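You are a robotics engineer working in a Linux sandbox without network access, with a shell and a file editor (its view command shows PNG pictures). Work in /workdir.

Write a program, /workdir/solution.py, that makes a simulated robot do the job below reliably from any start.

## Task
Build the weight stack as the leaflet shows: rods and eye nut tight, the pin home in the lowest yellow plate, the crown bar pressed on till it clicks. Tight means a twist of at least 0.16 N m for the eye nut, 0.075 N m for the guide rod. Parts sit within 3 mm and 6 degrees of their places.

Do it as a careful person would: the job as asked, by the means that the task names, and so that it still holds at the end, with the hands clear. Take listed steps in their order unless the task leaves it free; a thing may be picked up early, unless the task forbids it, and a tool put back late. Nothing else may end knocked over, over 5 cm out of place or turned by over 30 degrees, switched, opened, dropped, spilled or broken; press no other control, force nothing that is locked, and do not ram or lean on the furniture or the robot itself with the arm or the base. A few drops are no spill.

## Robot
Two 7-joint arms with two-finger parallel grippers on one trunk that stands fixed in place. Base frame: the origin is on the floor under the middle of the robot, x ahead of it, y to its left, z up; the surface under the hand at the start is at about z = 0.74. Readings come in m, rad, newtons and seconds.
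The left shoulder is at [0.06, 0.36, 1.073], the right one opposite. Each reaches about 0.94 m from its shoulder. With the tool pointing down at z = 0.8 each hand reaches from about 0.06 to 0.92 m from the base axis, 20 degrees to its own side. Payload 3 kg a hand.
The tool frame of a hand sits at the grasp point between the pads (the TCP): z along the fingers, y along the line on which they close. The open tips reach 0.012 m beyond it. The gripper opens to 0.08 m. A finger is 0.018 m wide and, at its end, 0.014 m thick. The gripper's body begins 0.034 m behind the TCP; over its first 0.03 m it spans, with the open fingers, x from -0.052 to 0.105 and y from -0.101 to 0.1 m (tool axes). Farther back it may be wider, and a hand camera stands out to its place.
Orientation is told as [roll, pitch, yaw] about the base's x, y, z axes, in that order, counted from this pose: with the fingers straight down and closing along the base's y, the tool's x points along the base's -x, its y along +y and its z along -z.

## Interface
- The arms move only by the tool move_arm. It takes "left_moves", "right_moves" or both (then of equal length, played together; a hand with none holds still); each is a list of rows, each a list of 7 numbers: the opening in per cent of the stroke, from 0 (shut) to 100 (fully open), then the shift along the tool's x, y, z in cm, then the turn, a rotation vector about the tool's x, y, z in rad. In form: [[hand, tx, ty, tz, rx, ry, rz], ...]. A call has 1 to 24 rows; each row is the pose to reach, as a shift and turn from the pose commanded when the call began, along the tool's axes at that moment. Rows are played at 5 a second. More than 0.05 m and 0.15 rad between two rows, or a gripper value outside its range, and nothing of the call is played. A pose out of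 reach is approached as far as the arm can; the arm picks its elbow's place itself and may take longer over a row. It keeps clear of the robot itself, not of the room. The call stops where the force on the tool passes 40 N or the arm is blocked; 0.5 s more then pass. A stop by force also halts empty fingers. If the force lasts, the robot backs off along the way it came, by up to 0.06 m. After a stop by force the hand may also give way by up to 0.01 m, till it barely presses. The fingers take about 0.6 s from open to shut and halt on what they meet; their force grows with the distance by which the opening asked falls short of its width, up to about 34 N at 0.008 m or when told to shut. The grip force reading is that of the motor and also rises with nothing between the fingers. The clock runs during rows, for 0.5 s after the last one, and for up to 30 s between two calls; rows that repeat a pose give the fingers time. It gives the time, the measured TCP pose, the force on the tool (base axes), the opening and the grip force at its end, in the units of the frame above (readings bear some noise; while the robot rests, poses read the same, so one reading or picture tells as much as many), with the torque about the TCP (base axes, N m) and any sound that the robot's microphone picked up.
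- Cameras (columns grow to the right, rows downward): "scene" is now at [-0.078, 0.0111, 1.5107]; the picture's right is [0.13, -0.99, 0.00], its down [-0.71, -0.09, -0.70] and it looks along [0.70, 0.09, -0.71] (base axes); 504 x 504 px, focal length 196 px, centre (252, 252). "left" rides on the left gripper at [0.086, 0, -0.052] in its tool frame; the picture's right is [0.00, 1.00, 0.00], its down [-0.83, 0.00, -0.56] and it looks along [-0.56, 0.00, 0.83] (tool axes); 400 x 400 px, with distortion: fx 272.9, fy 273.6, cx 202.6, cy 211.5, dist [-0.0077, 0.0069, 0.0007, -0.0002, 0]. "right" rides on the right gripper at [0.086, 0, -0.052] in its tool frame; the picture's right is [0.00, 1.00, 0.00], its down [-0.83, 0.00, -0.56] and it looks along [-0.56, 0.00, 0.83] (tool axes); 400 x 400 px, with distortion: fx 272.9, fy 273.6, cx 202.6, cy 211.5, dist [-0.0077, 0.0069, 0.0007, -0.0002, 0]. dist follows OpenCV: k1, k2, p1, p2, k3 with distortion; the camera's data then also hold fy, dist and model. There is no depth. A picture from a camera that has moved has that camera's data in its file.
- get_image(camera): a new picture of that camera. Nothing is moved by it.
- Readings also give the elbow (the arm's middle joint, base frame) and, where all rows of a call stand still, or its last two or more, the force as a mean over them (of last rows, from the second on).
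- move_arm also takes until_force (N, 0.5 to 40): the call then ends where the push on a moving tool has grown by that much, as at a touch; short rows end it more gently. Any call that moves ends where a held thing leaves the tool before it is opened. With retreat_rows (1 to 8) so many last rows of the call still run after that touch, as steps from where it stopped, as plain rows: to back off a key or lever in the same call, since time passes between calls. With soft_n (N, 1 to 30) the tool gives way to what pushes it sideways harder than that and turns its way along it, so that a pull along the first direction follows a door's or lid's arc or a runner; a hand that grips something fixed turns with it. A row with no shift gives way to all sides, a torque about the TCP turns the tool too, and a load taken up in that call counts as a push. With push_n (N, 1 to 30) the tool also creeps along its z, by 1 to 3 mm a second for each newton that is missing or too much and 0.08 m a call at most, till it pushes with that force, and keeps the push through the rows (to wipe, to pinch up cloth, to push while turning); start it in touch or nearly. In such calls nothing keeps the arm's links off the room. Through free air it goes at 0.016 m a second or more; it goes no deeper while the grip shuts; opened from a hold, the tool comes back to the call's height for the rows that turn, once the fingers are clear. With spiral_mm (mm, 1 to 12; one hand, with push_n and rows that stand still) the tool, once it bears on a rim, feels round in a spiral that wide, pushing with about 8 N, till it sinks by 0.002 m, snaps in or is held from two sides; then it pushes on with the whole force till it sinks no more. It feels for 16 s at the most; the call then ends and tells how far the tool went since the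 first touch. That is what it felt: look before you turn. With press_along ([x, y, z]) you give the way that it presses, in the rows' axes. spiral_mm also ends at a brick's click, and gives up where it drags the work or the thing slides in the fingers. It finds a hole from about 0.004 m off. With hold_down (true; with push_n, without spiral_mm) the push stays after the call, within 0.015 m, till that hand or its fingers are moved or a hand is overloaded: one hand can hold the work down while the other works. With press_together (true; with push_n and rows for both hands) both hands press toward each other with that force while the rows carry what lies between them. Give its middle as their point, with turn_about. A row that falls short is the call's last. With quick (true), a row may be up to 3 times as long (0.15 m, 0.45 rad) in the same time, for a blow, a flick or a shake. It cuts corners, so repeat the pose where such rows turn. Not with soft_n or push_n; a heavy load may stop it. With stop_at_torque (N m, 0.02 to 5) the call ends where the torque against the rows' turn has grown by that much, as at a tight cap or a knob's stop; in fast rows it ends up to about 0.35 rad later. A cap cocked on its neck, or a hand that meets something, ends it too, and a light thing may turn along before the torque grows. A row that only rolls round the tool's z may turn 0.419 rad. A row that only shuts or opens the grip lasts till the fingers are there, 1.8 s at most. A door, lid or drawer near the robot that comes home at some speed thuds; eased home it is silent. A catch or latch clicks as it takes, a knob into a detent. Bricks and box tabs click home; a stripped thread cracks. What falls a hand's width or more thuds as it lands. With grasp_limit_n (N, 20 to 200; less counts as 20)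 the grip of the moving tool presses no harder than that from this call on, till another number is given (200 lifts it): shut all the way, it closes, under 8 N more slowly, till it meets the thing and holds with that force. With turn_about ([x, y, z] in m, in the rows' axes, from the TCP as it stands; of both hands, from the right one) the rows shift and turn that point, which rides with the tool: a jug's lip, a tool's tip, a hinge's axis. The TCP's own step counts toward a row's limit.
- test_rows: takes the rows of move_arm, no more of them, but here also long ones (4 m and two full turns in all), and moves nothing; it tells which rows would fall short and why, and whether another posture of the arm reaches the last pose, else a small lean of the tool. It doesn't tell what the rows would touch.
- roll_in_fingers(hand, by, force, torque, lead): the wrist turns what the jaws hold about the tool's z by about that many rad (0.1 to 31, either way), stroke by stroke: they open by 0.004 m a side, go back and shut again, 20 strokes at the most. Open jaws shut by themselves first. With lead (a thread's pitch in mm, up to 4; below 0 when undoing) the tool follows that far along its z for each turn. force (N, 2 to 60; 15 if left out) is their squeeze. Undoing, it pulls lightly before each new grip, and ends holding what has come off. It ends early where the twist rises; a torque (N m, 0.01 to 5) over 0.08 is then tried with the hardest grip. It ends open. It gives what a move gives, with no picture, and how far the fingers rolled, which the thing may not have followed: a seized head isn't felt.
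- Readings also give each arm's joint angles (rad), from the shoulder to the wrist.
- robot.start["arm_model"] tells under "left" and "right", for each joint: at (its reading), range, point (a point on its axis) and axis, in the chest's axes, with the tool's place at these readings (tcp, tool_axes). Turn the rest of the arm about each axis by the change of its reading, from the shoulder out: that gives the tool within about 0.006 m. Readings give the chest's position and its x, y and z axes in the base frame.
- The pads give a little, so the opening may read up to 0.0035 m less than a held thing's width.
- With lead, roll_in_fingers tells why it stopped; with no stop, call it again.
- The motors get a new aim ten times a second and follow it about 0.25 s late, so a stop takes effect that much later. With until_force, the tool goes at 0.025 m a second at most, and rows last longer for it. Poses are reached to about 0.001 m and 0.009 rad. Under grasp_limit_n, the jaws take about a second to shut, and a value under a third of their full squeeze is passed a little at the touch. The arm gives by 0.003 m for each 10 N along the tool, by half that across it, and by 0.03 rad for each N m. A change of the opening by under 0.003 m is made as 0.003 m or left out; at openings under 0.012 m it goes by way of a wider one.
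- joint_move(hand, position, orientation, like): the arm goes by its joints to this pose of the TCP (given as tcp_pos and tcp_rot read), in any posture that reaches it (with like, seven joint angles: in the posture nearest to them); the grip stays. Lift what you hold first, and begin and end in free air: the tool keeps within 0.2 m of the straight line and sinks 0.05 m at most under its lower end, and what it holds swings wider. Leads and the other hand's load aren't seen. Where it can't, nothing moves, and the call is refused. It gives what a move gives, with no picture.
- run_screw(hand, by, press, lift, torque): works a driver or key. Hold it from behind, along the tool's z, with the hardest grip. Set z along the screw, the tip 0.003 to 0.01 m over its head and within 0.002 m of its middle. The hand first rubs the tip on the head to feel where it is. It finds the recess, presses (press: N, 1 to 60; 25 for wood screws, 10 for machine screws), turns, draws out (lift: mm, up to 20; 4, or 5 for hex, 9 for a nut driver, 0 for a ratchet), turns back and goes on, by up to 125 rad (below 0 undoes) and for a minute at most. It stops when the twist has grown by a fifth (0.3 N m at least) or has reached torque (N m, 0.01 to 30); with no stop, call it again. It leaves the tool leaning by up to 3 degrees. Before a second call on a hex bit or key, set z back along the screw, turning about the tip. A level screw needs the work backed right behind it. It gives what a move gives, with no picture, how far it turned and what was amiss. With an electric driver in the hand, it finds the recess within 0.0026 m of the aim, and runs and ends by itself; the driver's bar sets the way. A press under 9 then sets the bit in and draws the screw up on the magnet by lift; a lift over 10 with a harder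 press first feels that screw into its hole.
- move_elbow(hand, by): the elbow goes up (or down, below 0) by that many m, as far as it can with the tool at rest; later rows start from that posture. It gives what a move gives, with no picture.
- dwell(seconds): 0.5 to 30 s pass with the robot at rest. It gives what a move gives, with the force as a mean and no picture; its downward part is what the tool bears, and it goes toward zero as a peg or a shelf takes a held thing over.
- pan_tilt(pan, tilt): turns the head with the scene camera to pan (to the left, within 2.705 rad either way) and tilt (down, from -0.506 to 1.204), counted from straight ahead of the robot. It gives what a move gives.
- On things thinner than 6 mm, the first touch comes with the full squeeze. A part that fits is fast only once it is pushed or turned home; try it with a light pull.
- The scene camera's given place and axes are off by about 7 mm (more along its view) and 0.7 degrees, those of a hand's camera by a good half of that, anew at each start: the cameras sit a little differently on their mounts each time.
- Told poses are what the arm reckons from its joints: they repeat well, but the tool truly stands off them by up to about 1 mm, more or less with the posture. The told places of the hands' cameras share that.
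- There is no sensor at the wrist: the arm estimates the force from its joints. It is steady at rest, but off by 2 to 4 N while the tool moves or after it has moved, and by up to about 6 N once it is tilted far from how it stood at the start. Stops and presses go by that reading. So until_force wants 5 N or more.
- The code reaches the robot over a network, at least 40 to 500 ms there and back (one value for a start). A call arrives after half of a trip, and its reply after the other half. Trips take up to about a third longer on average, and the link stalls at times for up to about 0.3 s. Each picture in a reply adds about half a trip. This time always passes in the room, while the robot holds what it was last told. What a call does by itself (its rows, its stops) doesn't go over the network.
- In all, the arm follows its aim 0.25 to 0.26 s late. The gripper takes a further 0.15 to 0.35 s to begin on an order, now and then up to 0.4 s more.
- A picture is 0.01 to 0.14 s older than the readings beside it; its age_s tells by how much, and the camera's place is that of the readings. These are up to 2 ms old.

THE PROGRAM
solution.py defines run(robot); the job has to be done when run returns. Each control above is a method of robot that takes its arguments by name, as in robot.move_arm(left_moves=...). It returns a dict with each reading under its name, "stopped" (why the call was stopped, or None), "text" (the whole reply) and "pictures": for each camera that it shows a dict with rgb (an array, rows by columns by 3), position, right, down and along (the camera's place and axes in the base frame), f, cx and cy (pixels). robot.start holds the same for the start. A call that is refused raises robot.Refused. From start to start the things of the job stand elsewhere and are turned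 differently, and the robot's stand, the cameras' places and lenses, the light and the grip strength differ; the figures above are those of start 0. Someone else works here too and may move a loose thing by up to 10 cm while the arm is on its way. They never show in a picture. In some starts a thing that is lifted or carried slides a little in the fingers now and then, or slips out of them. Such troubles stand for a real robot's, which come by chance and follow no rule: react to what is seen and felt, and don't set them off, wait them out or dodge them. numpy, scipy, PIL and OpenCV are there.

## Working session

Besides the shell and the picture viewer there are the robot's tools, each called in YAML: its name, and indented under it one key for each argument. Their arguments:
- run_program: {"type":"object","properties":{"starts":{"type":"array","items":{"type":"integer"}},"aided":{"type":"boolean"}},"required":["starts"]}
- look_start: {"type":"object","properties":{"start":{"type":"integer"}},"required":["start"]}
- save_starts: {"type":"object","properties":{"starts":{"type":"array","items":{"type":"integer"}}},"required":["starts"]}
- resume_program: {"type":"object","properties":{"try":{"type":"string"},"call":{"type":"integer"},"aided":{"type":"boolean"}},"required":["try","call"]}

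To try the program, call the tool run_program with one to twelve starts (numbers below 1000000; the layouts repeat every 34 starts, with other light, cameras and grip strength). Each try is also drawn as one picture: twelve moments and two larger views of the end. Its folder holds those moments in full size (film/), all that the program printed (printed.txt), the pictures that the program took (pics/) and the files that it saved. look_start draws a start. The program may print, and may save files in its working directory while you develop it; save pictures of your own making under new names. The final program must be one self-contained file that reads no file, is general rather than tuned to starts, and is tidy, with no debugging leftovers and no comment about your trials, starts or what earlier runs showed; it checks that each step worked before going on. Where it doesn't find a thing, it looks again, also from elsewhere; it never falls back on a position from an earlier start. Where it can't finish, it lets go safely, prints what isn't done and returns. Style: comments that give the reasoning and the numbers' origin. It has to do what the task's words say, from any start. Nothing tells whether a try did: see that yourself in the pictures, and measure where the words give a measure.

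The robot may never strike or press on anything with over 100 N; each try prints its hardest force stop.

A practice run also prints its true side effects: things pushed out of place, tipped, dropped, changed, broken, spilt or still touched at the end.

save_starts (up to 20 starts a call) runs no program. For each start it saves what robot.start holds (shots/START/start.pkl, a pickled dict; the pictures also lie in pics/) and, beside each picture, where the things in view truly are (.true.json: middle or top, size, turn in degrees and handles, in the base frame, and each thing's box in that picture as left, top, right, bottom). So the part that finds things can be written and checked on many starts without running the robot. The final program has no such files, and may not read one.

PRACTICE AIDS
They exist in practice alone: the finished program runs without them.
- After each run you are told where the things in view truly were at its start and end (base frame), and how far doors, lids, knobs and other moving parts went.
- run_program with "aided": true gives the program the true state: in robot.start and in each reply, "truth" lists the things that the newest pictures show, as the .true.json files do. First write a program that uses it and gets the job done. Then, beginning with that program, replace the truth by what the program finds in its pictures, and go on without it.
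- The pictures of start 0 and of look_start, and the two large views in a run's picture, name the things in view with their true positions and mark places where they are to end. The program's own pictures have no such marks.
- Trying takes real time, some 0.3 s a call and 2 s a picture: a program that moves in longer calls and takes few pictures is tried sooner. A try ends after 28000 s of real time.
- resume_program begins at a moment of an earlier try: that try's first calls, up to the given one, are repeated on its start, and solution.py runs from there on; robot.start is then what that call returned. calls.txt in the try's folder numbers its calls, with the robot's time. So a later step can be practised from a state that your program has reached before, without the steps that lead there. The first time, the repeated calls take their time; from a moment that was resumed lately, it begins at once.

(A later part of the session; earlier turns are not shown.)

```bash
cd /workdir && cat src/i_bench.py
```

```text
# ----------------------------------------------------------------------------------------------
# The bench: getting about, and knowing where things are
# ----------------------------------------------------------------------------------------------
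class Hopeless(Exception):
    """The job cannot go on."""


def camera_pose(target, distance, zenith, yaw):
    """The tool pose whose camera shows the target a little below the middle, away from the fingers."""
    ahead = rot(yaw * EZ) @ EX
    eye = target + distance * (np.cos(zenith) * EZ - np.sin(zenith) * ahead)
    return frame(eye, np.sin(zenith + 0.1) * ahead - np.cos(zenith + 0.1) * EZ, cross(EZ, ahead)) @ inv(MOUNT)


class Bench:
    def __init__(self, robot):
        self.left, self.right = self.arms = [Arm(robot, "left"), Arm(robot, "right")]
        for arm in self.arms:
            arm.mate = self.other(arm).bare(self.other(arm).home_posture)
        self.things, self.base = [], None
        self.kit = AREA  # this kit's share of the table
        self.vacant = []  # places where a close look did not show the part that was thought to be there

    def other(self, arm):
        return self.right if arm is self.left else self.left

    def all(self, *kinds):
        return [t for t in self.things if t.kind in kinds]

    def built(self, *kinds):
        return [t for t in self.all(*kinds or KINDS) if t.built]

    def around(self, *but):
        """All that is known to stand or lie anywhere, but for these things and what the hands hold."""
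        gone = [*but, self.left.thing, self.right.thing]
        return [t for t in self.things if t not in gone and (t.lost is None or t.standing)]

    def loose(self, *kinds):
        return [t for t in self.around() if t.kind in (kinds or KINDS) and not t.entered]

    def lying(self):
        """The loose parts that are in no fixture, so that a hand may move them out of the way."""
        return [t for t in self.loose() if not t.standing]

    def fixed(self):
        lying = self.lying()
        return [t for t in self.around() if t not in lying]

    def space(self, arm, *but):
        return Space(arm, self.around(*but) + [self.other(arm)], max(arm.opening, arm.grip), arm.load)

    # ---- getting about

    def follow(self, arm, way, T):
        try:
            arm.play(thinned(arm.aim, way + [T]) + [T])
        except Trouble:
            if "left the tool" not in arm.text:
                arm.failures.append(T)
            raise

    def reach(self, arm, targets, twists=(0,)):
        """Travel to the first of the targets to which there is a clear way; None if there is none."""
        space = self.space(arm)
        for T in targets:
            if arm.shuns(T) or arm.chain.stretch(T) > 1 or space.hand(T) < 0:
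                continue
            for q in (q for q in arm.chain.postures(T, twists) if space.clearance(q) >= 0):
                way = space.route(arm.q, q)
                if way is None and space.route(arm.home_posture, q):
                    self.park(arm)
                    way = space.route(arm.q, q)
                if way is not None:
                    self.follow(arm, way, T)
                    return T
        return None

    def travel(self, arm, *targets, **options):
        T = self.reach(arm, targets, **options)
        if T is None:
            raise Trouble(f"no clear way for the {arm.side} arm")
        return T

    def back_off(self, arm):
        """Get the arm out of a corner, feeling its way, by the straight move that leaves it the most room."""
        space, back = self.space(arm), -arm.aim[:3, 2]
        inward = unit((arm.chain.points[1] - arm.aim[:3, 3]) * (1, 1, 0))
        ways = unit([back, EZ, inward, back + EZ, inward + EZ, cross(EZ, inward), cross(inward, EZ)])
        now, moves = min(0, space.clearance(arm.q)), []
        for length, way in itertools.product((0.05, 0.12), ways):
            q = space.straight(arm.q, pose(length * way) @ arm.T, now - 0.004)
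            if q is not None:
                moves.append((bool(space.route(q, arm.home_posture)), space.clearance(q), length * way))
        LOG("back off", arm.side, now, [m[:2] for m in moves])
        arm.by(max(moves, key=lambda m: m[:2])[2] if moves else 0.03 * back, until_force=12)

    def park(self, *arms):
        for arm in arms:
            arm.leave()
            for _ in range(5):
                if apart(arm.aim, arm.home) < 0.01:
                    break
                way = self.space(arm).route(arm.q, arm.home_posture)
                self.follow(arm, way, arm.home) if way else self.back_off(arm)
            else:
                raise Trouble(f"the {arm.side} arm finds no way home")
            # The robot picks its elbow's place itself, and over many moves that wanders off.
            if np.abs(arm.q - arm.home_posture).max() > 0.25 and not (arm.thing and arm.thing.part in (ROD, HEAD)):
                arm.swing_home()

    def look_at(self, arm, target, distance, zeniths, yaws, solids=(), through=()):
        """A picture of the target from the first of these directions with a clear sight, or None."""
        solids = list(solids) + solids_of(t for t in self.around() if t.top > target[2] + 0.02 and t not in through
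                                          and min(s.distance(target) for s in t.solids()) > 0.01)

        def clear(T):
            eye = (T @ MOUNT)[:3, 3]
            return not any(s.hides(eye, target[None], 0.004)[0] for s in solids)

        arm.grip = arm.grip if arm.thing else STROKE
        poses = (camera_pose(target, distance * k, z, y) for k in (1, 1.35) for y in yaws for z in zeniths)
        return None if self.reach(arm, filter(clear, poses)) is None else arm.look()

    def free_arms(self, p):
        """The arms whose hands are empty, the nearer to p first."""
        return sorted((arm for arm in self.arms if not arm.thing), key=lambda arm: norm(p - arm.chain.points[1]))

    def look_round(self, p, distance, count):
        """Pictures of the place p from a few sides."""
        views = []
        for arm in self.free_arms(p):
            outward = np.arctan2(*(p - arm.chain.points[1])[1::-1])
            for turns in ((0, 0.3, -0.3), (-0.9, -1.3, -0.6), (0.9, 1.3, 0.6)):
                if len(views) < count:
                    self.park(self.other(arm))
                    view = self.look_at(arm, p, distance, (0.55, 0.3, 0.8), outward + np.array(turns))
                    views += [view] if view else []
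        return views

    # ---- knowing where things are

    def overview(self, ahead=0.0):
        """Pictures of all that the hands can reach, in two rows, from above the tallest thing."""
        views = []
        for arm, ys in ((self.left, (0.66, 0.47, 0.28, 0.09)), (self.right, (-0.54, -0.39, -0.24, -0.07))):
            self.park(*self.arms)
            arm.grip, own = STROKE, []
            for x, pitch, row in ((0.49, 0.3, ys), (0.73, 0.15, ys[::-1])):
                for y in np.array(row) + ahead:
                    drawn_in = 0.25 * max(0, abs(y - arm.sign * 0.36) - 0.15)
                    arm.go(tool_pose((x - drawn_in, y, 1.07), 0, pitch), hold=2)
                    own.append(arm.look())
            arm.wood = wood_tint(own) if arm.wood is None else arm.wood
            for view in own:
                view.wood, view.arm = arm.wood, arm
            views += own
        self.park(*self.arms)
        return views

    def calibrate_cameras(self, base):
        """Learn each camera's mount on the base plate, and make both arms agree on where that is."""
        middle, found = base[:3, 3], []
        for arm in self.arms:
            over, views = tool_pose((middle[0] - 0.1, middle[1], 1.08)), []
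            arm.go(over)
            for yaw, zenith, distance in ((0, 0.3, 0.3), (-1.6, 0.55, 0.26), (-0.9, 0.9, 0.3),
                                          (0, 0.75, 0.22), (0.5, 0.3, 0.26), (1.0, 0.75, 0.28)):
                T = camera_pose(middle, distance, zenith, yaw * arm.sign)
                if arm.chain.postures(T):
                    arm.go(T, hold=2)
                    views.append(arm.look())
            arm.go(over)
            self.park(arm)
            found.append(calibrate(views, base))
        if any(f is None or f[1].share < 0.7 for f in found):
            return None
        common = between(found[0][1].T, found[1][1].T, 0.5)
        for arm, (fix, own) in zip(self.arms, found):
            arm.fix, arm.bias = fix, common[:3, 3] - own.T[:3, 3]
            arm.T, arm.aim = pose(arm.bias) @ arm.T, pose(arm.bias) @ arm.aim
        return common

    def survey(self):
        for arm in self.arms:
            arm.go(shift(z=1.08 - arm.T[2, 3]) @ arm.T)
        views = []
        for aside in (0, -0.07, 0.06):
            views += self.overview(aside)
            if self.base is None:
                rough = find_base(views)
                T = None if rough is None else self.calibrate_cameras(rough)
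                if T is None:
                    continue
                self.base = Thing("base", BASE, T)
                for view in views:
                    view.cam = pose(view.arm.bias) @ view.told @ view.arm.fix
            stand = find_fixture(views, FULL_STAND, 0.143, (0.130, 0.036))
            holder = find_fixture(views, FULL_HOLDER, 0.060, (0.100, 0.036))
            if stand is not None and holder is not None:
                break
        else:
            raise Hopeless("the base plate, the rods or the head plate cannot be found")
        self.things = [self.base, Thing("stand", STAND, stand), Thing("head", HEAD, stand @ PERCHED),
                       Thing("holder", HOLDER, holder)] + [Thing("rod", ROD, holder @ T) for T in RACKED]
        parts = find_loose(views, [k for k in KINDS.values() if k.part not in (NUT, ROD, HEAD)], self.things)
        table, clutter = find_clutter(views, self.things + parts)
        self.things += parts + clutter
        # The kit's own share of the table ends a little beyond its two fixtures.
        self.kit = (table[0] + 0.02, table[1] - 0.06, stand[1, 3] - 0.13, table[3] - 0.02)
        self.things += find_loose(views, [KINDS["nut"]], self.things, self.kit)

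    def restock(self, views, area, kinds):
        """Take on what the pictures show of the parts that are missing."""
        area = (max(area[0], self.kit[0] - 0.02), min(area[1], self.kit[1] + 0.04),
                max(area[2], self.kit[2] - 0.1), min(area[3], self.kit[3] + 0.02))
        for kind in (KINDS[k] for k in kinds if len(self.all(k)) < KINDS[k].count):
            known, wanted, new = self.around(), kind.count - len(self.all(kind.name)), []
            found = [] if kind.part in (ROD, HEAD) else find_loose(views, [kind], known, area)
            # A part that shows few of its edges as if it lay flat may well lie otherwise.
            sure = [t for t in found if t.share > (0.45 if kind.part is NUT else 0.8)]
            if len(sure) < wanted:
                found += find_fallen(views, kind, known + sure, area)
            for t in sorted(found, key=lambda t: (t not in sure, -t.share)):
                phantom = sum(k is kind and norm(p - t.p) < 0.015 for k, p in self.vacant) > 1
                middles = [u.points()[:, :3].mean(0) for u in [t] + new]
                if len(new) < wanted and not phantom and all(norm(m - middles[0]) > 0.025 for m in middles[1:]):
                    LOG("found", t.kind, t.share, t.p, t.T[2, :3])
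                    new.append(t)
            self.things += new
            for rod in new if kind.part is ROD else []:
                self.find_stud(rod)

    def resurvey(self, aside=0.0):
        """Forget where the loose parts lay, and find them afresh."""
        views, lying = self.overview(aside), self.lying()
        self.things = [t for t in self.things if t not in lying]
        self.restock(views, AREA, KINDS)

    def find_stud(self, rod):
        """Both ends of a rod are 8 mm thick, but the thread is dull: half as bright as the shaft, the spigot all of it."""
        shines = []
        for end, inward in ((0, -1), (-ROD_LENGTH, 1)):
            views = self.look_round(apply(rod.T, end * EZ), 0.14, 2)
            T = close_fit(ROD, rod.T, views, KINDS["rod"].unknown_askew, 0.003).T if views else rod.T

            def brightness(view, a, b):
                aside = unit(cross(T[:3, 2], view.eye - rod.p))
                axis = apply(T, np.outer(end + inward * np.linspace(a, b, 8), EZ))
                return view.sample(view.project(axis[:, None] + np.outer(span(0.002, 0.001), aside))).mean()

            shines.append(np.mean([brightness(v, 0.003, 0.009) / brightness(v, 0.016, 0.028) for v in views] or [0.78]))
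        LOG("stud", shines)
        if shines[0] < shines[1]:
            rod.T = rod.T @ shift(z=-ROD_LENGTH) @ turn(x=np.pi)

    def still_stands(self, thing):
        """Whether a rod or the head plate has dropped back to where it was taken from."""
        views, solids = self.look_round(thing.p - 0.04 * EZ, 0.24, 2), solids_of(self.around(thing))
        turns = np.arange(12) * np.pi / 12 if thing.part is HEAD else [0]
        fits = [close_fit(thing.part, thing.T @ turn(z=a), views, (0.003, 0.003, 0.003, 0.02, 0.02, 0.1 * (thing.part is HEAD)), 0.005, solids)
                for a in turns if views]
        f = max(fits, key=lambda f: f.share, default=Fit(None))
        LOG("still stands", thing.kind, f.share)
        thing.T = f.T if f.share > 0.55 else thing.T
        return f.share > 0.55

    def seek(self, thing):
        """The part is not where it was: look round that place, then over the whole table."""
        p = np.append((thing.p if thing.lost is None else thing.lost)[:2], TABLE)
        stands = thing.standing and not thing.built and self.still_stands(thing)
        views = [] if stands else self.look_round(p, 0.3, 3)
        thing.lost = None
        if not stands:
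            self.things.remove(thing)
            count, far = len(self.all(thing.kind)), 0.3 if thing.part is ROD else 0.2
            self.restock(views, (p[0] - far, p[0] + far, p[1] - far, p[1] + far), [thing.kind])
            if len(self.all(thing.kind)) == count:
                self.resurvey()

    def confirm(self, thing, views):
        """Put the part's pose right from near pictures; False if they do not show it there."""
        solids, kind = solids_of(t for t in self.around(thing) if norm(t.p - thing.p) < 0.3), KINDS[thing.kind]
        if thing.part is NUT:
            f = nut_near(views, apply(thing.T, 0.015 * EZ), solids, self.base if thing.askew else None)
        elif thing.askew:
            middle = pose(thing.skin[:, :3].mean(0))
            f = close_fit(Group((thing.part, inv(middle))), thing.T @ middle, views, kind.unknown_askew, 0.004, solids)
            f.T = face_up(kind, f.T @ inv(middle))
        else:
            T = search(thing.part, thing.T, views[0], {0: span(0.005, MM), 1: span(0.005, MM)}, solids)[0]
            f = max((close_fit(thing.part, P, views, kind.unknown, 0.002, solids) for P in (thing.T, T)), key=lambda f: f.share)
        LOG("confirm", thing.kind, f.share, (f.T[:3, 3] - thing.p) * 1000)
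        latest = Match(thing.part, f.T, views[-1], 1.5, solids)
        if f.share < (0.4 if thing.part in (NUT, ROD, HEAD) else 0.5) or latest.hits < 0.25 * latest.total:
            self.vacant.append((kind, thing.p))
            return False
        thing.T = f.T
        return True

    def follow_base(self):
        """The base plate lies loose. If it has been pushed, all that is on it has gone with it."""
        views = self.look_round(self.base.p, 0.28, 2)
        on_it = [t for t in self.things if t.entered]
        solids = solids_of(self.around(self.base))
        grid = {0: span(0.012, 0.0015), 1: span(0.012, 0.0015), 5: span(0.09, 0.015)}
        starts = [self.base.T] + [search(BASE, self.base.T, v, grid, solids)[0] for v in views]
        f = max((fit(BASE, T, views, ON_TABLE, (3, 2, 1.5), solids) for T in starts), key=lambda f: f.share)
        LOG("follow base", f.share, (f.T[:3, 3] - self.base.p) * 1000, yaw_of(f.T) - yaw_of(self.base.T))
        if f.share > 0.6 and apart(f.T, self.base.T) > 0.0012:
            moved = f.T @ inv(self.base.T)
            for thing in on_it + [self.base]:
                thing.T = moved @ thing.T
```

```bash
cd /workdir && cat src/j_handling.py src/k_fitting.py
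```

```text
# ----------------------------------------------------------------------------------------------
# Fetching parts
# ----------------------------------------------------------------------------------------------
class Handling(Bench):
    def come_over(self, thing, grip):
        """Bring the hand over the grip and look. Returns the grip's pose as the part truly lies, or None."""
        arm, was = grip.arm, thing.T
        # Polished steel needs pictures from several sides, and an awkward grip may face away.
        awkward = thing.part is NUT or thing.askew or not grip.fitting
        views = self.look_round(thing.points()[:, :3].mean(0), 0.24 if thing.part is ROD else 0.18, 2) if awkward else []
        self.park(self.other(arm))
        arm.grip = grip.opening
        self.travel(arm, grip.hover @ grip.T)
        if not self.confirm(thing, views + [arm.look()]):
            self.seek(thing)
            return None
        G = (pose(thing.p - was[:3, 3]) if thing.part is BUFFER and not thing.askew else thing.T @ inv(was)) @ grip.T
        space = self.space(arm, thing)
        above = space.straight(arm.q, grip.hover @ G, -0.002)
        if apart(G, grip.T) > 0.03 or above is None or space.straight(above, G, -0.002) is None:
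            LOG("void", thing.kind, apart(G, grip.T), above is None)
            arm.failures += [grip.T] * (apart(G, grip.T) < 0.004)
            return None
        return G

    def come_over_standing(self, thing, grip):
        """The same for a rod or the head plate. These are tall, so they take a picture from either side."""
        arm, views = grip.arm, []
        self.park(self.other(arm))
        arm.grip = grip.opening
        for y in (-0.04, 0.04):
            if self.reach(arm, [shift(z=0.07) @ grip.T @ shift(y=k * y) for k in (1, 0.5, 0)]) is not None:
                views.append(arm.look())
        ground = flat(*thing.p[:2], TABLE)
        beside = [t for t in self.fixed() if t.part in (HOLDER, STAND, ROD) and t is not thing and norm((t.p - thing.p)[:2]) < 0.07]
        if not views:
            raise Trouble(f"no clear way to the {thing.kind}")
        f = close_fit(Group(*[(t.part, inv(ground) @ t.T) for t in beside + [thing]]), ground, views, ON_TABLE, 0.003)
        own = close_fit(thing.part, f.T @ inv(ground) @ thing.T, views, [0.002] * 3 + [0.01, 0.01, 0.05], 0.002,
                        solids_of(beside))
        LOG("fixture", thing.kind, f.share, own.share, (own.T[:3, 3] - thing.p) * 1000, rotvec(inv(thing.T) @ own.T))
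        if own.share < 0.45:
            self.seek(thing)
            return None
        G = pose(own.T[:3, 3], rot(rotvec(own.T @ inv(thing.T)) * EZ)) @ pose(-thing.p) @ grip.T
        thing.T = own.T
        return G

    def pick(self, thing, grip):
        """Lift the part by that grip. False if it lay elsewhere, so that the plan is void."""
        arm = grip.arm
        G = self.come_over_standing(thing, grip) if thing.standing else self.come_over(thing, grip)
        if G is None:
            return False
        arm.settle(grip.hover @ G, 0.5 * MM)
        arm.way_out, thing.resting = arm.aim, thing.T
        # The holder is 48 mm deep, the stand's tube as long as the stem.
        lift = {ROD: 0.075, HEAD: 0.15}[thing.part] if thing.standing and not thing.upended else HOVER
        if not arm.feel(inv(grip.hover) @ arm.aim, 9) and arm.T[2, 3] > G[2, 3] + 0.002:
            arm.failures.append(grip.T)
            raise Trouble(f"the fingers met something beside the {thing.kind}")
        arm.take(thing, KINDS[thing.kind].squeeze)
        arm.check_hold()
        arm.leave(pose(lift / HOVER * grip.hover[:3, 3]) @ arm.aim)
        arm.check_hold()
        return True

    def finished_bench(self):
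        """The things that will be in the way once the stack stands."""
        stack = [Thing("rod", ROD, self.base.T @ T) for T in ROD_PLACES]
        stack.append(Thing("stack", Clutter([box((0.13, 0.036, 0.15), (0, 0, 0.084))]), self.base.T))
        return [t for t in self.fixed() if t.kind != "rod"] + stack

    def handy(self, thing, things):
        return plan_grip(self.arms, [g for g in grips(thing) if g.fitting], things + [thing], False) is not None

    def free_places(self, thing, rest, away):
        """Poses on the table where the part would be in nobody's way, the nearest first."""
        base, wide = self.base.p, 0.1 * (thing.part in (ROD, HEAD))
        points, places = np.vstack([t.points() for t in self.around(thing)]), []
        for x, y in itertools.product(np.arange(max(self.kit[0] + 0.06, 0.33) + wide / 2, base[0] + 0.1, 0.025),
                                      np.arange(self.kit[2], self.kit[3] - 0.06 - wide, 0.025)):
            # The lanes beside the base and before its middle are left to the hands that build.
            beside = abs(x - base[0]) < 0.1 + wide and abs(y - base[1]) < 0.25 + 3 * wide
            lane = beside or x > base[0] - 0.17 - 2 * wide and abs(y - base[1]) < 0.08 + wide
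            crowding = any(np.hypot(x - p[0], y - p[1]) < 0.2 for p in away)
            places.append((np.hypot(x - thing.p[0], y - thing.p[1]) + lane + crowding + 0.5 * max(0, x - base[0] + 0.1), x, y))
        for _, x, y in sorted(places):
            near = points[np.hypot(points[:, 0] - x, points[:, 1] - y) < 0.13 + wide]
            for yaw in np.array([0, 4, 1, -1, 3, 5, 2, -2]) * np.pi / 4:
                T = flat(x, y, TABLE, yaw) @ rest
                if all((s.moved(T).distance(near[:, :3]) - near[:, 3]).min(initial=1) > 0.028 for s in thing.bulk):
                    yield T

    def put_aside(self, arm, away=()):
        """Lay down what the hand holds, well away from these places, where the right grip can take it again."""
        thing, later, early = arm.thing, self.finished_bench() + self.lying(), 0
        if thing.part is HEAD and arm.holds_upright():
            rest = TRIPOD @ turn(z=np.pi * (arm.held[0, 0] > 0))  # the camera's end up
        elif thing.part is NUT and arm.holds_upright():
            rest = NUT_RESTS[0]
        else:  # the head plate's edge keeps its stem 12 mm off the table
            rest = shift(z=0.012 * (thing.part is HEAD)) @ inv(ground_of(thing.at(thing.resting))) @ thing.resting
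        empty = Space(arm, self.around(), min(STROKE, arm.opening + 0.012))
        for choosy in (True, False):
            for T in itertools.islice(self.free_places(thing, rest, away), 500):
                G = T @ inv(arm.held)
                if empty.hand(G) < -0.002 or not any(empty.clearance(q) > -0.002 for q in arm.chain.postures(G)):
                    continue
                if choosy and not self.handy(thing.at(T), later) or self.reach(arm, [shift(z=HOVER) @ G]) is None:
                    continue
                arm.way_out = arm.aim
                down = arm.feel(G, 7) or arm.T[2, 3] < G[2, 3] + 0.006
                LOG("put aside", thing.kind, T[:3, 3], yaw_of(T), arm.T[2, 3] - G[2, 3], choosy)
                # If it touches too soon at a second place too, it hangs askew in the hand and is let down there.
                if down or early:
                    arm.release(empty.opening)
                    thing.T, thing.lost = T, None if down else T[:3, 3]
                    arm.leave()
                    return None if down else self.seek(thing)
                early, away = True, [*away, T[:3, 3]]
                arm.leave()
                arm.failures += [shift(z=HOVER) @ G]
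        raise Trouble(f"no place to lay down the {thing.kind}")

    def drag(self, thing, press, path):
        """Draw the part along the table under a fingertip: rubber on steel grips better than steel on wood."""
        arm = press.arm
        P = self.come_over(thing, press)
        if P is None:
            return
        arm.settle(press.hover @ P, 0.6 * MM)
        arm.way_out = arm.aim
        LOG("drag", thing.kind, arm.side, thing.p, path[-1][1][:3, 3], press.opening, press.T[:3, 2])
        if arm.feel(shift(z=0.004) @ P, 7) and arm.feel(shift(z=-0.006) @ P, 5, 0.0015):
            arm.failures.append(press.T)
            raise Trouble(f"the fingertip missed the {thing.kind}")
        start, poses = arm.aim, []
        for tool, _ in path:
            poses += ramp(poses[-1] if poses else start, pose(tool[:3, 3] - press.T[:3, 3]) @ start, 0.005)
        arm.way_out, thing.lost = None, (thing.p + path[-1][1][:3, 3]) / 2
        try:
            arm.play(poses + poses[-1:], push_n=8, press_along=[float(v) for v in -start[2, :3]])
        finally:
            arm.failures.append(press.T)  # should the part not have moved, the next try is another one
            arm.by(HOVER * EZ)
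        self.seek(thing)

    def topple(self, thing):
        """Push a part that has come to stand on an edge over onto its side. False if no hand can."""
        across = unit(thing.T[:3, 1 if thing.part in (PIN, HEAD) else 2] * (1, 1, 0))
        points = thing.points()[:, :3]
        top = points[points[:, 2] > thing.top - 0.008].mean(0)
        for way, pitch, yaw in itertools.product((across, -across), (0, 0.3), np.arange(4) * np.pi / 2):
            G = tool_pose(top + 0.008 * EZ - 0.04 * way, np.arctan2(way[1], way[0]) + yaw, pitch)
            push = plan_grip(self.arms, [Grip(G, (0.0,), 0, False)], self.around())
            if push is None:
                continue
            arm, end = push.arm, pose(0.055 * way) @ G
            if Space(arm, self.around(thing), 0.0).straight(arm.chain.inverse(G, push.above), end) is not None:
                self.park(self.other(arm))
                arm.grip = 0.0
                self.travel(arm, push.hover @ G)
                arm.way_out, thing.lost = arm.aim, thing.p
                if arm.feel(G, 7):
                    arm.feel(end, 10)
                arm.failures.append(G)
                arm.leave(push.hover @ arm.aim)
                self.seek(thing)
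                return True
        return False

    def shift_part(self, thing, away=()):
        """One move that makes the part easier to take, or takes it away from these places. False if there is none."""
        grip = None if thing.standing else plan_grip(self.arms, grips(thing), self.around())
        if grip:
            if self.pick(thing, grip):
                self.put_aside(grip.arm, away)
            return True
        neighbours = sorted((t for t in self.lying() if t is not thing and len(away) < 2), key=lambda t: norm(t.p - thing.p))
        grip = plan_grip(self.arms, grips(thing), self.fixed() + [thing])
        for t in neighbours if grip else []:
            q = grip.arm.chain.inverse(grip.T, grip.above)
            if Space(grip.arm, [t], grip.opening).clearance(q) < 0 and self.shift_part(t, [*away, thing.p]):
                return True
        if thing.upended:
            return self.topple(thing)
        plan = plan_drag(self.arms, thing, self.around(thing), self.kit)
        if neighbours and (plan is None or not plan[2]):
            free = plan_drag(self.arms, thing, self.fixed(), self.kit)
            for t in neighbours if free and (plan is None or free[2]) else []:
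                points = t.points()[:, :3]
                in_path = any(s.distance(points).min() < 0.012 for _, T in free[1] for s in thing.at(T).solids())
                in_hand = any(Space(free[0].arm, [t], free[0].opening).hand(G) < 0 for G in (free[0].T, free[1][-1][0]))
                if (in_path or in_hand) and self.shift_part(t, [*away, thing.p]):
                    return True
        if plan:
            self.drag(thing, *plan[:2])
        return plan is not None

    def clear_site(self):
        """Move away now those parts near the base that the stack would shut in."""
        passed = []
        for _ in range(30):
            later = self.finished_bench()
            shut_in = [t for t in self.lying() if t not in passed and abs(t.p[1] - self.base.p[1]) < 0.29]
            for thing in sorted(shut_in, key=lambda t: t.p[0]):
                if self.handy(thing, later) or not self.shift_part(thing):
                    passed.append(thing)
                else:
                    break
            else:
                return

    def set_head_aside(self, parts):
        """In its stand the head plate bars the way to what lies far behind it."""
        for head in self.loose("head"):
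            behind = [t.p for t in parts if t is not head and norm((t.p - head.p)[:2]) < 0.25]
            grip = plan_grip(self.arms, grips(head), self.around()) if behind and head.T[2, 2] > 0.9 else None
            if grip:
                if self.pick(head, grip):
                    self.put_aside(grip.arm, behind)
                return True
        return False

    def fetch(self, kind):
        """The arm that now holds a part of this kind, by a grip fit for building it in."""
        for arm in self.arms:
            if arm.thing and arm.thing.kind == kind:
                return arm
        fruitless = 0
        for _ in range(16):
            parts = sorted(self.loose(kind), key=lambda t: (t.standing, not t.askew, norm(t.p - self.base.p)))
            for thing in parts:
                grip = plan_grip(self.arms, [g for g in grips(thing) if g.fitting], self.around())
                if grip:
                    if self.pick(thing, grip):
                        return grip.arm
                    break
            else:
                if not any(self.shift_part(thing) for thing in parts) and not self.set_head_aside(parts):
                    if fruitless == 2:
                        break
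                    self.resurvey((-0.07, 0.06)[fruitless])
                    fruitless += 1
        raise Hopeless(f"no {kind} can be " + ("reached" if self.loose(kind) else "found"))
# ----------------------------------------------------------------------------------------------
# Lining a held part up with its place, and seeing whether it got there
# ----------------------------------------------------------------------------------------------
class Fitting(Handling):
    latest = None  # the newest picture of the stack
    drift = 0.0  # how far that showed the base plate from where it was known to be

    def anchor(self, views, marks, near, hidden_by=()):
        """Move the views together so that they show the marks just where these are known to be.

        What is then measured in them is relative to the marks, and free of the arm's own error.
        Returns the move from where the marks are known to be to where the arm finds them.
        """
        pivot = pose(near)
        group = Group(*[(t.part, inv(pivot) @ t.T) for t in marks])
        solids = solids_of(t for t in self.built() if all(t.T is not m.T for m in marks)) + list(hidden_by)
        f = close_fit(group, pivot, views, [0.002] * 3 + [0.002, 0.002, 0.01], 0.003, solids)
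        LOG("anchor", f.share, f.count, (f.T[:3, 3] - near) * 1000, rotvec(f.T), f.spread[:3] * 1000)
        # The joints between plates of one colour do not show, nor the base's edges in the stack's shadow.
        if f.share < {PLATE: 0.25, BASE: 0.35}.get(marks[0].part, 0.45):
            raise Trouble("the stack is not seen where it stood")
        for view in views:
            view.cam, view.tool = pivot @ inv(f.T) @ view.cam, pivot @ inv(f.T) @ view.tool
        return f.T @ inv(pivot)

    def regard(self, arm, views, shape=None, rolling=0.01):
        """Measure how the part sits in the hand. Between the pads it can slide and swing, and a round one roll."""
        thing, G = arm.thing, arm.T
        in_hand, solids = Group((shape or thing.part, arm.held)), solids_of(self.built())
        solids += [s.moved(G) for s in finger_solids(arm.opening)]
        slid = search(in_hand, G, views[0], {0: span(0.008, MM), 2: span(0.008, MM), 4: span(0.42, 0.03)}, solids)[0]
        fits = [close_fit(in_hand, P, views, (0.003, 0.001, 0.003, rolling, 0.05, 0.01), 0.002, solids) for P in (G, slid)]
        f = fits[1] if fits[1].share > fits[0].share + 0.05 else fits[0]
        LOG("regard", thing.kind, f.share, f.count, (inv(G) @ f.T)[:3, 3] * 1000, rotvec(inv(G) @ f.T), f.spread[:3] * 1000, f.spread[3:], fits[0].share)
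        if f.share < 0.4:
            raise Trouble(f"the {thing.kind} is not seen in the hand")
        arm.held = inv(G) @ f.T @ arm.held

    def line_up(self, arm, marks, mouth, target, distance, zeniths, shape=None):
        """Measure the held part against the marks: by its own hand's camera, and by the other's from across."""
        helper, hand = self.other(arm), arm.solids()
        load, views = [s.moved(arm.T) for s in arm.load], [arm.look()]
        found = self.anchor(views, marks, mouth, load)
        view = self.look_at(helper, target, distance, zeniths, -helper.sign * np.array([1.2, 1.0, 1.9, 0.8, 1.4]), hand)
        if view:
            self.anchor([view], marks, mouth, hand + load)
            views.insert(0, view)
        self.regard(arm, views, shape)
        self.park(helper)
        return found

    def meeting_place(self, arm):
        """Bring the held part upright to where the other hand can come down on it. Returns that hand's grip."""
        helper, thing, space = self.other(arm), arm.thing, self.space(arm)
        poses = []
        for back, y, z, yaw in itertools.product((0.12, 0.2), (0, -0.1, 0.1), (1.0, 0.93), np.arange(16) * np.pi / 8):
            G = pose((self.base.p[0] - back, arm.sign * y, z), rot(yaw * EZ) @ arm.held[:3, :3].T)
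            poses.append((G[:3, 2] @ (-0.5, arm.sign, 0), len(poses), G))  # the fingers point across and ahead
        for _, _, G in sorted(poses):
            for q in arm.chain.postures(G, (0, 1.5, -1.5)) if not arm.shuns(G) and space.hand(G) >= 0 else []:
                if q[5] < 0.35 or space.clearance(q) < 0:
                    continue
                there = thing.at(G @ arm.held)
                grip = plan_grip([helper], top_grips(there), self.around() + [arm.bare(q), there], least=-0.004)
                way = grip and space.route(arm.q, q)
                if way:
                    self.follow(arm, way, G)
                    return inv(there.T) @ grip.T, grip.opening
        raise Trouble(f"no room to pass the {thing.kind} over")

    def pass_over(self, arm):
        """A part that lay on its side is turned upright, and the other hand takes it from above."""
        helper, thing = self.other(arm), arm.thing
        self.park(helper, arm)
        on_part, opening = self.meeting_place(arm)
        arm.check_hold()
        top = apply(arm.T @ arm.held @ on_part, 0.02 * EZ)
        outward = np.arctan2(*(top - helper.chain.points[1])[1::-1])
        view = self.look_at(helper, top, 0.2, (0.9, 0.6, 1.2), outward + np.array([0, 0.5, -0.5, 1, -1]), arm.solids())
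        views = [view] if view else []
        if views:
            self.regard(arm, views, rolling=0.05)
        helper.grip = opening
        self.travel(helper, arm.T @ arm.held @ on_part @ shift(z=-HOVER - 0.005))
        self.regard(arm, [helper.look()] + views, rolling=0.05)
        thing.T = arm.T @ arm.held
        helper.settle(thing.T @ on_part @ shift(z=-0.03))
        helper.way_out = helper.aim
        if not helper.feel(helper.aim @ shift(z=0.03), 7):
            raise Trouble(f"the fingers met something beside the {thing.kind}")
        arm.way_out = arm.aim @ shift(z=-0.06)
        helper.take(thing)
        helper.check_hold()
        arm.thing = None
        arm.jaws(arm.opening + 0.014)
        arm.leave()
        helper.leave()
        self.park(arm)
        helper.check_hold()
        return helper

    def sink(self, arm, G, way=-EZ, force=6):
        """Move the held part along `way` until the tool is as far as G. At a rim, feel round for the hole."""
        for _ in range(3):
            if arm.feel(pose(way * ((G[:3, 3] - arm.aim[:3, 3]) @ way)) @ arm.aim, force, 0.003):
                return
            if (G[:3, 3] - arm.T[:3, 3]) @ way < MM:
                return
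            LOG("caught", arm.thing.kind, arm.T[:3, 3] - G[:3, 3], arm.force)
            arm.play([arm.aim] * 2, push_n=7, spiral_mm=3, press_along=[float(v) for v in way @ arm.aim[:3, :3]])
        raise Trouble(f"the {arm.thing.kind} does not find its hole")

    def poke(self, arm, G, tip):
        """How far below G the tool gets before the held part meets something."""
        arm.by((G[2, 3] - arm.aim[2, 3]) * EZ)
        arm.settle(G, point=tip)
        arm.feel(shift(z=-0.016) @ arm.aim, 5, 0.002)
        return G[2, 3] - arm.T[2, 3]

    def find_thread(self, arm, G, tip, rim):
        """Lower the part from G into the thread's lead-in, which is 3.5 mm deeper than the `rim`.

        The lead-in takes a part from about 1.2 mm off. After a miss, places round about are tried.
        """
        for radius, count in ((0, 1), (0.0018, 6), (0, 1), (0.0034, 12)):
            # The part can swing between the pads, so it is likeliest to be off along the tool's x.
            for a in sorted(np.arange(count) * 2 * np.pi / count, key=lambda a: abs(np.sin(a))):
                depth = self.poke(arm, pose(radius * unit(rot(a * EZ) @ G[:3, 0] * (1, 1, 0))) @ G, tip)
                if 0.5 * MM < depth - rim < 2.8 * MM:  # it may be on the lead-in's slope
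                    arm.feel(shift(z=-0.005) @ arm.aim, 5, 0.001)
                LOG("poke", arm.thing.kind, radius, a, (depth - rim) * 1000, (G[2, 3] - arm.T[2, 3] - rim) * 1000, arm.force)
                if G[2, 3] - arm.T[2, 3] - rim > 2.2 * MM:
                    return
                rim = min(rim, depth)
        raise Trouble(f"the {arm.thing.kind} does not find its thread")

    def start_thread(self, arm, angle):
        """Turn the part in under a light push. A light pull then tells whether the thread has caught."""
        axis, start = pose((arm.T @ arm.held)[:3, 3]), shift(z=-0.002) @ arm.aim
        arm.play([axis @ turn(z=-a) @ inv(axis) @ start for a in np.linspace(0, angle, int(angle / 0.1) + 2)])
        arm.by((arm.T[2, 3] - arm.aim[2, 3]) * EZ, hold=1)
        z = arm.T[2, 3]
        free = arm.feel(shift(z=0.005) @ arm.aim, 5, 0.001)
        LOG("pull", arm.thing.kind, free, (arm.T[2, 3] - z) * 1000, arm.force)
        if free:
            raise Trouble(f"the {arm.thing.kind}'s thread has not caught")
        arm.thing.entered = True

    def grasp(self, arm, thing, G, opening, away):
        """Shut the jaws on a part that is in the stack already, coming from `away`."""
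        arm.grip = opening
        if apart(arm.aim, G) > 0.08:
            arm.leave()
            self.park(self.other(arm))
            self.travel(arm, pose(away) @ G, pose(1.5 * away) @ G)
        arm.way_out = pose(away) @ G
        if not arm.feel(G, 8):
            raise Trouble(f"the fingers met something beside the {thing.kind}")
        arm.take(thing)
        arm.check_hold()

    def inspect(self, goal, yaw):
        """A picture of that place in the stack, from before it and to one side."""
        height = goal[2, 3] - self.base.p[2]
        for arm in sorted(self.free_arms(goal[:3, 3]), key=lambda arm: norm(arm.T[:3, 3] - goal[:3, 3])):
            self.park(self.other(arm))
            view = self.look_at(arm, goal[:3, 3] - 0.35 * height * EZ, 0.17 + 0.5 * height, (1.0, 0.8, 0.6),
                                arm.sign * (yaw + np.array([0, 0.3, -0.3, 0.6])), through=self.built())
            if view:
                return view
        raise Trouble("no clear view of the stack")

    def locate(self, thing, goal, view):
        """The part's pose at its place or on the way in, as the picture shows it; None if it does not."""
        solids = solids_of(self.built())
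        try:
            found = self.anchor([view], [self.base] + self.built("rod"), goal[:3, 3], thing.at(goal).solids())
        except Trouble:
            self.drift = np.inf
            return None
        self.drift = apart(found @ self.base.T, self.base.T)
        # Its hole or its rods leave the part one way to go, so a single picture tells how far it is.
        if thing.part is PIN:
            play, starts = (0.003, 0.5 * MM, 0.7 * MM, 0, 0.05, 0.03), list(self.hanging_pin(goal, view, solids)[:3])
        else:
            highest = 0.013 if thing.part in (ROD, NUT) else ROD_PLACES[0][2, 3] + self.base.p[2] - goal[2, 3]
            play = (0.4 * MM, 0.4 * MM, 0.003, 0.01, 0.02, 0.1 if thing.part is NUT else 0.01)
            starts = [search(thing.part, goal @ turn(z=a), view, {2: np.arange(0, highest, MM)}, solids)[0]
                      for a in np.arange(0, np.pi, 0.2 if thing.part is NUT else 4)]
        fits = [close_fit(thing.part, T, [view], play, 0.002, solids) for T in [thing.T] + starts]
        f = fits[0] if fits[0].share > 0.7 else max(fits, key=lambda f: f.share)
        LOG("locate", thing.kind, f.share, f.count, (inv(goal) @ f.T)[:3, 3] * 1000, rotvec(inv(goal) @ f.T), f.spread[:3] * 1000, fits[0].share)
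        return f.T if f.share > 0.5 else None

    def hanging_pin(self, goal, view, solids):
        """Poses that the pin may have part way in, the likeliest first: it swings about its hole's mouth."""
        mouth = goal @ shift(x=0.011)
        poses = [mouth @ turn(z=yaw) @ turn(y=-droop) @ shift(x=-0.011 - out) for out in np.arange(0, 0.035, 0.002)
                 for droop in np.arange(0, 0.02 + 12 * out, 0.03) for yaw in span(8 * out, 0.04)]
        return best_poses(PIN, goal @ shift(x=-0.015), np.array(poses), view, solids)

    def sits(self, thing, goal, view=None):
        """Whether the part is seen at its place. In doubt, look again from two more sides."""
        seen, way = None, goal[:3, 0] if thing.part is PIN else -EZ
        for yaw in [None] * (view is not None) + [-0.6, 0.4]:
            self.latest = view if yaw is None else self.inspect(goal, yaw)
            T = self.locate(thing, goal, self.latest)
            if T is not None and (goal[:3, 3] - T[:3, 3]) @ way < 2 * MM:
                thing.T = pose(goal[:3, 3], T[:3, :3]) if thing.part is NUT else goal
                return True
            seen = seen if T is None else T
        thing.T, thing.entered = (thing.T, False) if seen is None else (seen, True)
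        return False
```

```bash
cd /workdir && cat src/a_geometry.py src/b_parts.py
```

```text
import copy
import functools
import heapq
import itertools

import cv2
import numpy as np
from scipy.spatial.transform import Rotation

# ----------------------------------------------------------------------------------------------
# Poses are 4 x 4 matrices. Lengths are metres, angles radians.
# ----------------------------------------------------------------------------------------------
MM = 0.001
EX, EY, EZ = np.eye(3)
DOWN = np.diag([-1.0, 1.0, -1.0])  # the tool's axes at roll = pitch = yaw = 0


def pose(p=(0, 0, 0), R=None):
    T = np.eye(4)
    T[:3, 3] = p
    if R is not None:
        T[:3, :3] = R
    return T


def rot(vector):
    return cv2.Rodrigues(np.array(vector, float))[0]


def rotvec(R):
    return Rotation.from_matrix(R[:3, :3]).as_rotvec()


def shift(x=0.0, y=0.0, z=0.0):
    return pose((x, y, z))


def turn(x=0.0, y=0.0, z=0.0):
    return pose(R=rot((x, y, z)))


def inv(T):
    return pose(-T[:3, :3].T @ T[:3, 3], T[:3, :3].T)


def apply(T, points):
    return np.asarray(points, float) @ T[:3, :3].T + T[:3, 3]


def unit(v):
    v = np.asarray(v, float)
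    return v / np.maximum(np.linalg.norm(v, axis=-1, keepdims=True), 1e-12)


def norm(v):
    return float(np.linalg.norm(v))


def wrap(angle, period=2 * np.pi):
    return (angle + period / 2) % period - period / 2


def flat(x, y, z, yaw=0.0):
    return pose((x, y, z), rot(yaw * EZ))


def yaw_of(T):
    return float(np.arctan2(T[1, 0], T[0, 0]))


def frame(p, z, x_hint):
    """The pose at p with the given z axis and its x axis as near to x_hint as may be."""
    z = unit(z)
    y = unit(np.cross(z, x_hint))
    return pose(p, np.column_stack([np.cross(y, z), y, z]))


def tool_pose(p, yaw=0.0, pitch=0.0, roll=0.0):
    return pose(p, rot(yaw * EZ) @ rot(pitch * EY) @ rot(roll * EX) @ DOWN)


def nudge(T, d):
    """T moved by d[:3] and turned by d[3:], both in its own axes."""
    return T @ pose(d[:3], rot(d[3:]))
# ----------------------------------------------------------------------------------------------
# The parts. Sizes were measured by fitting these models to pictures from several sides.
# ----------------------------------------------------------------------------------------------
class Solid:
    """A convex box or cylinder (about its z) in a part's frame: hides edges, and is an obstacle."""

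    def __init__(self, T, half, round_=False):
        self.T, self.half, self.round = T, np.array(half, float), round_

    def moved(self, T):
        return Solid(T @ self.T, self.half, self.round)

    def distance(self, points):
        q = np.abs(apply(inv(self.T), points))
        if self.round:
            d = np.stack([np.hypot(q[..., 0], q[..., 1]) - self.half[0], q[..., 2] - self.half[2]], -1)
        else:
            d = q - self.half
        return np.linalg.norm(np.maximum(d, 0), axis=-1) + np.minimum(d.max(-1), 0)

    def hides(self, eye, points, grow):
        """Whether the sight lines from eye to the points pass through the solid grown by `grow`."""
        back = inv(self.T)
        o = apply(back, eye)
        d = apply(back, points) - o
        d[np.abs(d) < 1e-9] = 1e-9
        half = self.half + grow
        a, b = (-half - o) / d, (half - o) / d
        near, far = np.minimum(a, b).max(-1), np.maximum(a, b).min(-1)
        if self.round:
            A, B = (d[:, :2] ** 2).sum(-1), d[:, :2] @ o[:2]
            disc = B * B - A * (o[:2] @ o[:2] - half[0] ** 2)
            root = np.sqrt(np.maximum(disc, 0))
            near = np.maximum(near, (-B - root) / A)
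            far = np.where(disc > 0, np.minimum(far, (-B + root) / A), -1)
        return (far > np.maximum(near, 0)) & (near < 1)


def box(size, centre=(0, 0, 0)):
    return Solid(pose(centre), np.array(size) / 2)


def cylinder(radius, z0, z1, x=0.0, y=0.0):
    return Solid(shift(x, y, (z0 + z1) / 2), (radius, radius, abs(z1 - z0) / 2), True)


# An edge list is an array of rows: point (3), tangent (3), weight.
def line(a, b, n, weight=1.0):
    a, b = np.array(a, float), np.array(b, float)
    t = (np.arange(n)[:, None] + 0.5) / n
    return np.hstack([a + (b - a) * t, np.tile(unit(b - a), (n, 1)), np.full((n, 1), weight)])


def circle(centre, radius, n, u=EX, v=EY, weight=1.0):
    a = (np.arange(n)[:, None] + 0.5) * 2 * np.pi / n
    return np.hstack([centre + radius * (np.cos(a) * u + np.sin(a) * v),
                      np.cos(a) * v - np.sin(a) * u, np.full((n, 1), weight)])


def box_edges(size, eye, step, weight=1.0):
    """Edges of the faces turned to the eye; a face seen nearly edge-on gives no clean second edge."""
    half = np.array(size) / 2
    out = []
    for k in range(3):
        i, j = (k + 1) % 3, (k + 2) % 3
        for si, sj in itertools.product((-1, 1), repeat=2):
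            a = np.zeros(3)
            a[i], a[j] = si * half[i], sj * half[j]
            sight = unit(eye - a)
            facing = np.array([si * sight[i], sj * sight[j]])
            if facing.max() > 0.1 and size[k] > 1.5 * step:
                e = np.eye(3)[k] * (half[k] - 1.5 * MM)
                out.append(line(a - e, a + e, int(size[k] / step), weight))
    return out


def outline(radius, z0, z1, eye, n, weight=1.0):
    """The two straight outline edges of a cylinder about z."""
    far = max(np.hypot(eye[0], eye[1]), radius * 1.01)
    mid, half = np.arctan2(eye[1], eye[0]), np.arccos(radius / far)
    sides = [radius * np.array([np.cos(a), np.sin(a), 0]) for a in (mid - half, mid + half)]
    return [line(s + z0 * EZ, s + z1 * EZ, n, weight) for s in sides]


def rim(radius, z, eye, n, side, weight=1.0):
    """The arc of a cylinder's end rim (side +1: its upper end) that lies on the outline."""
    c = circle(z * EZ, radius, n, weight=weight)
    wall_seen = (c[:, :2] * (eye[:2] - c[:, :2])).sum(-1) > 0
    end_seen = side * (eye[2] - z) > 0
    return c[wall_seen != end_seen]


class Bar:
    """A flat bar with holes through it, x along its length; the origin is its middle."""

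    def __init__(self, size, holes, cross_hole=None, step=5 * MM):
        self.size, self.holes, self.cross_hole, self.step = np.array(size), holes, cross_hole, step
        self.solids = [box(size)]

    def edges(self, eye):
        out = box_edges(self.size, eye, self.step)
        top = np.sign(eye[2]) * self.size[2] / 2
        if abs(eye[2]) - abs(top) > 0.2 * norm(eye):
            out += [circle((x, 0, top), r, 20) for x, r in self.holes]
        side = np.sign(eye[1]) * self.size[1] / 2
        if self.cross_hole and abs(eye[1]) - abs(side) > 0.4 * norm(eye):
            out.append(circle((0, side, 0), self.cross_hole, 12, EX, EZ))
        return np.vstack(out) if out else np.zeros((0, 7))


class Base(Bar):
    """The foot plate: x along the line of the rods, the yellow FRONT stripe on its -y side."""

    def edges(self, eye):
        y, z = STRIPE - self.size[1] / 2, self.size[2] / 2
        return np.vstack([super().edges(eye), line((-0.095, y, z), (0.095, y, z), 20)])


class Turned:
    """A part turned about its z, from (radius, z0, z1) steps, each end chamfered or not."""

    def __init__(self, steps, rims, faces=(), step=3 * MM):
        self.steps, self.rims, self.faces, self.step = steps, rims, faces, step
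        self.solids = [cylinder(*s) for s in steps]

    def edges(self, eye):
        out = []
        for radius, z0, z1 in self.steps:
            n = int(np.clip((z1 - z0) / self.step, 3, 30))
            out += outline(radius, z0 + 1.5 * MM, z1 - 1.5 * MM, eye, n)
        out += [rim(r, z, eye, n, side) for r, z, side, n in self.rims]
        out += [circle(z * EZ, r, n, weight=w) for r, z, side, n, w in self.faces
                if side * (eye[2] - z) > 0.2 * norm(eye - z * EZ)]
        return np.vstack(out)


PITCH = 45 * MM  # from the stack's middle to each guide rod
STRIPE = 5 * MM
BASE = Base((0.200, 0.110, 0.018), [(-PITCH, 4.2 * MM), (PITCH, 4.2 * MM)], step=8 * MM)
PLATE = Bar((0.130, 0.036, 0.012), [(-PITCH, 6.4 * MM), (0, 6.4 * MM), (PITCH, 6.4 * MM)], 3 * MM)
CROWN = Bar((0.140, 0.032, 0.012), [(-PITCH, 4.45 * MM), (0, 4.9 * MM), (PITCH, 4.45 * MM)])
# The rod's origin is its top: spigot, shaft, threaded stud.
ROD_LENGTH = 0.243
ROD = Turned([(4 * MM, -0.012, 0), (6 * MM, -0.232, -0.012), (4 * MM, -ROD_LENGTH, -0.232)],
             [(3.3 * MM, 0, 1, 16), (5.4 * MM, -0.0122, 1, 20), (5.8 * MM, -0.232, -1, 20), (2.9 * MM, -ROD_LENGTH, -1, 12)],
             step=2.5 * MM)
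ROD_TOP = Turned([(4 * MM, -0.012, 0), (6 * MM, -0.06, -0.012)], ROD.rims[:2], step=2 * MM)
BUFFER = Turned([(0.015, -0.007, 0.007)], [(0.0145, 0.0062, 1, 40), (0.0145, -0.0062, -1, 40)],
                [(6.4 * MM, 0.0066, 1, 20, 0.7), (6.4 * MM, -0.0066, -1, 20, 0.7)])


class Group:
    """Several of the shapes above, each at its place in one part's frame."""

    def __init__(self, *members):
        self.members = members
        self.solids = [s.moved(T) for shape, T in members for s in shape.solids]

    def edges(self, eye):
        out = []
        for shape, T in self.members:
            e = shape.edges(apply(inv(T), eye))
            out.append(np.hstack([apply(T, e[:, :3]), e[:, 3:6] @ T[:3, :3].T, e[:, 6:]]))
        return np.vstack(out)


class Ring:
    """A ring of round wire in its frame's x-z plane."""

    def __init__(self, radius, wire):
        self.radius, self.wire = radius, wire
        self.solids = []

    def edges(self, eye):
        c = circle(np.zeros(3), self.radius, 32, EX, EZ)
        c = c[c[:, 2] > -0.7 * self.radius]  # the foot of the ring runs into the collar
        aside = self.wire * unit(np.cross(c[:, 3:6], eye - c[:, :3]))
        return np.vstack([np.hstack([c[:, :3] + s * aside, c[:, 3:]]) for s in (-1, 1)])


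HERE = np.eye(4)
# The head plate's origin is the middle of its plate; the stud stands on it, the stem hangs from it.
HEAD = Group((Bar((0.130, 0.036, 0.014), [(-PITCH, 6.4 * MM), (PITCH, 6.4 * MM)]), HERE),
             (Turned([(4 * MM, 0.007, 0.019)], [(3.3 * MM, 0.019, 1, 12)]), HERE),
             (Turned([(6 * MM, -0.131, -0.007)], []), HERE))
# The two fixtures stand with their origins on the table.
STAND = Group((Turned([(0.0115, 0.02, 0.129)], []), HERE))
STAND.solids += [box((0.044, 0.044, 0.014), (0, 0, 0.007)), box((0.084, 0.024, 0.008), (0, 0, 0.004))]
HOLDER = Group((Bar((0.100, 0.036, 0.060), [(-0.030, 7 * MM), (0.030, 7 * MM)]), shift(z=0.03)))
HOLDER.solids.append(box((0.140, 0.024, 0.008), (0, 0, 0.004)))
RACKED = [shift(x=x, z=0.255) for x in (-0.030, 0.030)]  # where the rods stand in their holder
PERCHED = shift(z=0.136)  # where the head plate rests in its stand
# Tipped by 64.5 degrees it stands on one end and the tip of its stem, and a hand can let go of it.
TRIPOD = shift(z=0.0617) @ turn(y=np.radians(64.5))
FULL_STAND = Group((STAND, HERE), (HEAD, PERCHED))
FULL_HOLDER = Group((HOLDER, HERE), *[(ROD, T) for T in RACKED])
# The pin's frame is as it lies, like the bars': z up, x from the middle of its knob to its tip.
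PIN_TIP = 0.051
PIN = Group((Turned([(0.0105, -0.011, 0.011), (2.4 * MM, 0.011, PIN_TIP)],
                    [(0.0102, 0.011, 1, 24), (0.0102, -0.011, -1, 24)]), turn(y=np.pi / 2)))
# The nut's origin is the middle of its collar, z toward the ring, y square to the ring's plane.
COLLAR, RING_AT = 0.007, 0.023
NUT = Group((Turned([(0.010, -COLLAR, COLLAR)], [(9.7 * MM, -COLLAR, -1, 24)], [(4 * MM, -COLLAR, -1, 12, 1.0)]), HERE),
            (Ring(0.013, 3 * MM), shift(z=RING_AT)))
# The polished ring is full of false edges; the collar alone tells better how the nut hangs.
NUT_COLLAR = Turned([(0.0102, -COLLAR, COLLAR)], [(9.9 * MM, -COLLAR, -1, 32)], [(9.9 * MM, COLLAR, 1, 32, 1.0)], 1.5 * MM)
NUT.bulk = NUT.solids + [box((0.032, 0.006, 0.032), (0, 0, RING_AT))]
# It stands on its collar, or lies on collar and ring, tipped by 104 degrees.
NUT_RESTS = [shift(z=COLLAR), shift(z=0.0114) @ turn(x=np.radians(104))]

# Where the leaflet puts each part, in the base plate's frame.
ROD_PLACES = [shift(x, 0, 0.241) for x in (PITCH, -PITCH)]
LOW_BUFFERS = [shift(x, 0, 0.016) for x in (PITCH, -PITCH)]
COLOURS = ["red"] * 4 + ["yellow"] * 3 + ["green"] * 3
PLATE_PLACES = [shift(z=0.029 + 0.012 * k) for k in range(10)]
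HEAD_PLACE = shift(z=0.150)
PIN_PLACE = PLATE_PLACES[COLOURS.index("yellow")] @ shift(y=-0.029) @ turn(z=np.pi / 2)
NUT_PLACE = shift(z=0.157 + COLLAR)
HIGH_BUFFERS = [shift(x, 0, 0.164) for x in (PITCH, -PITCH)]
CROWN_PLACE = shift(z=0.235)
```

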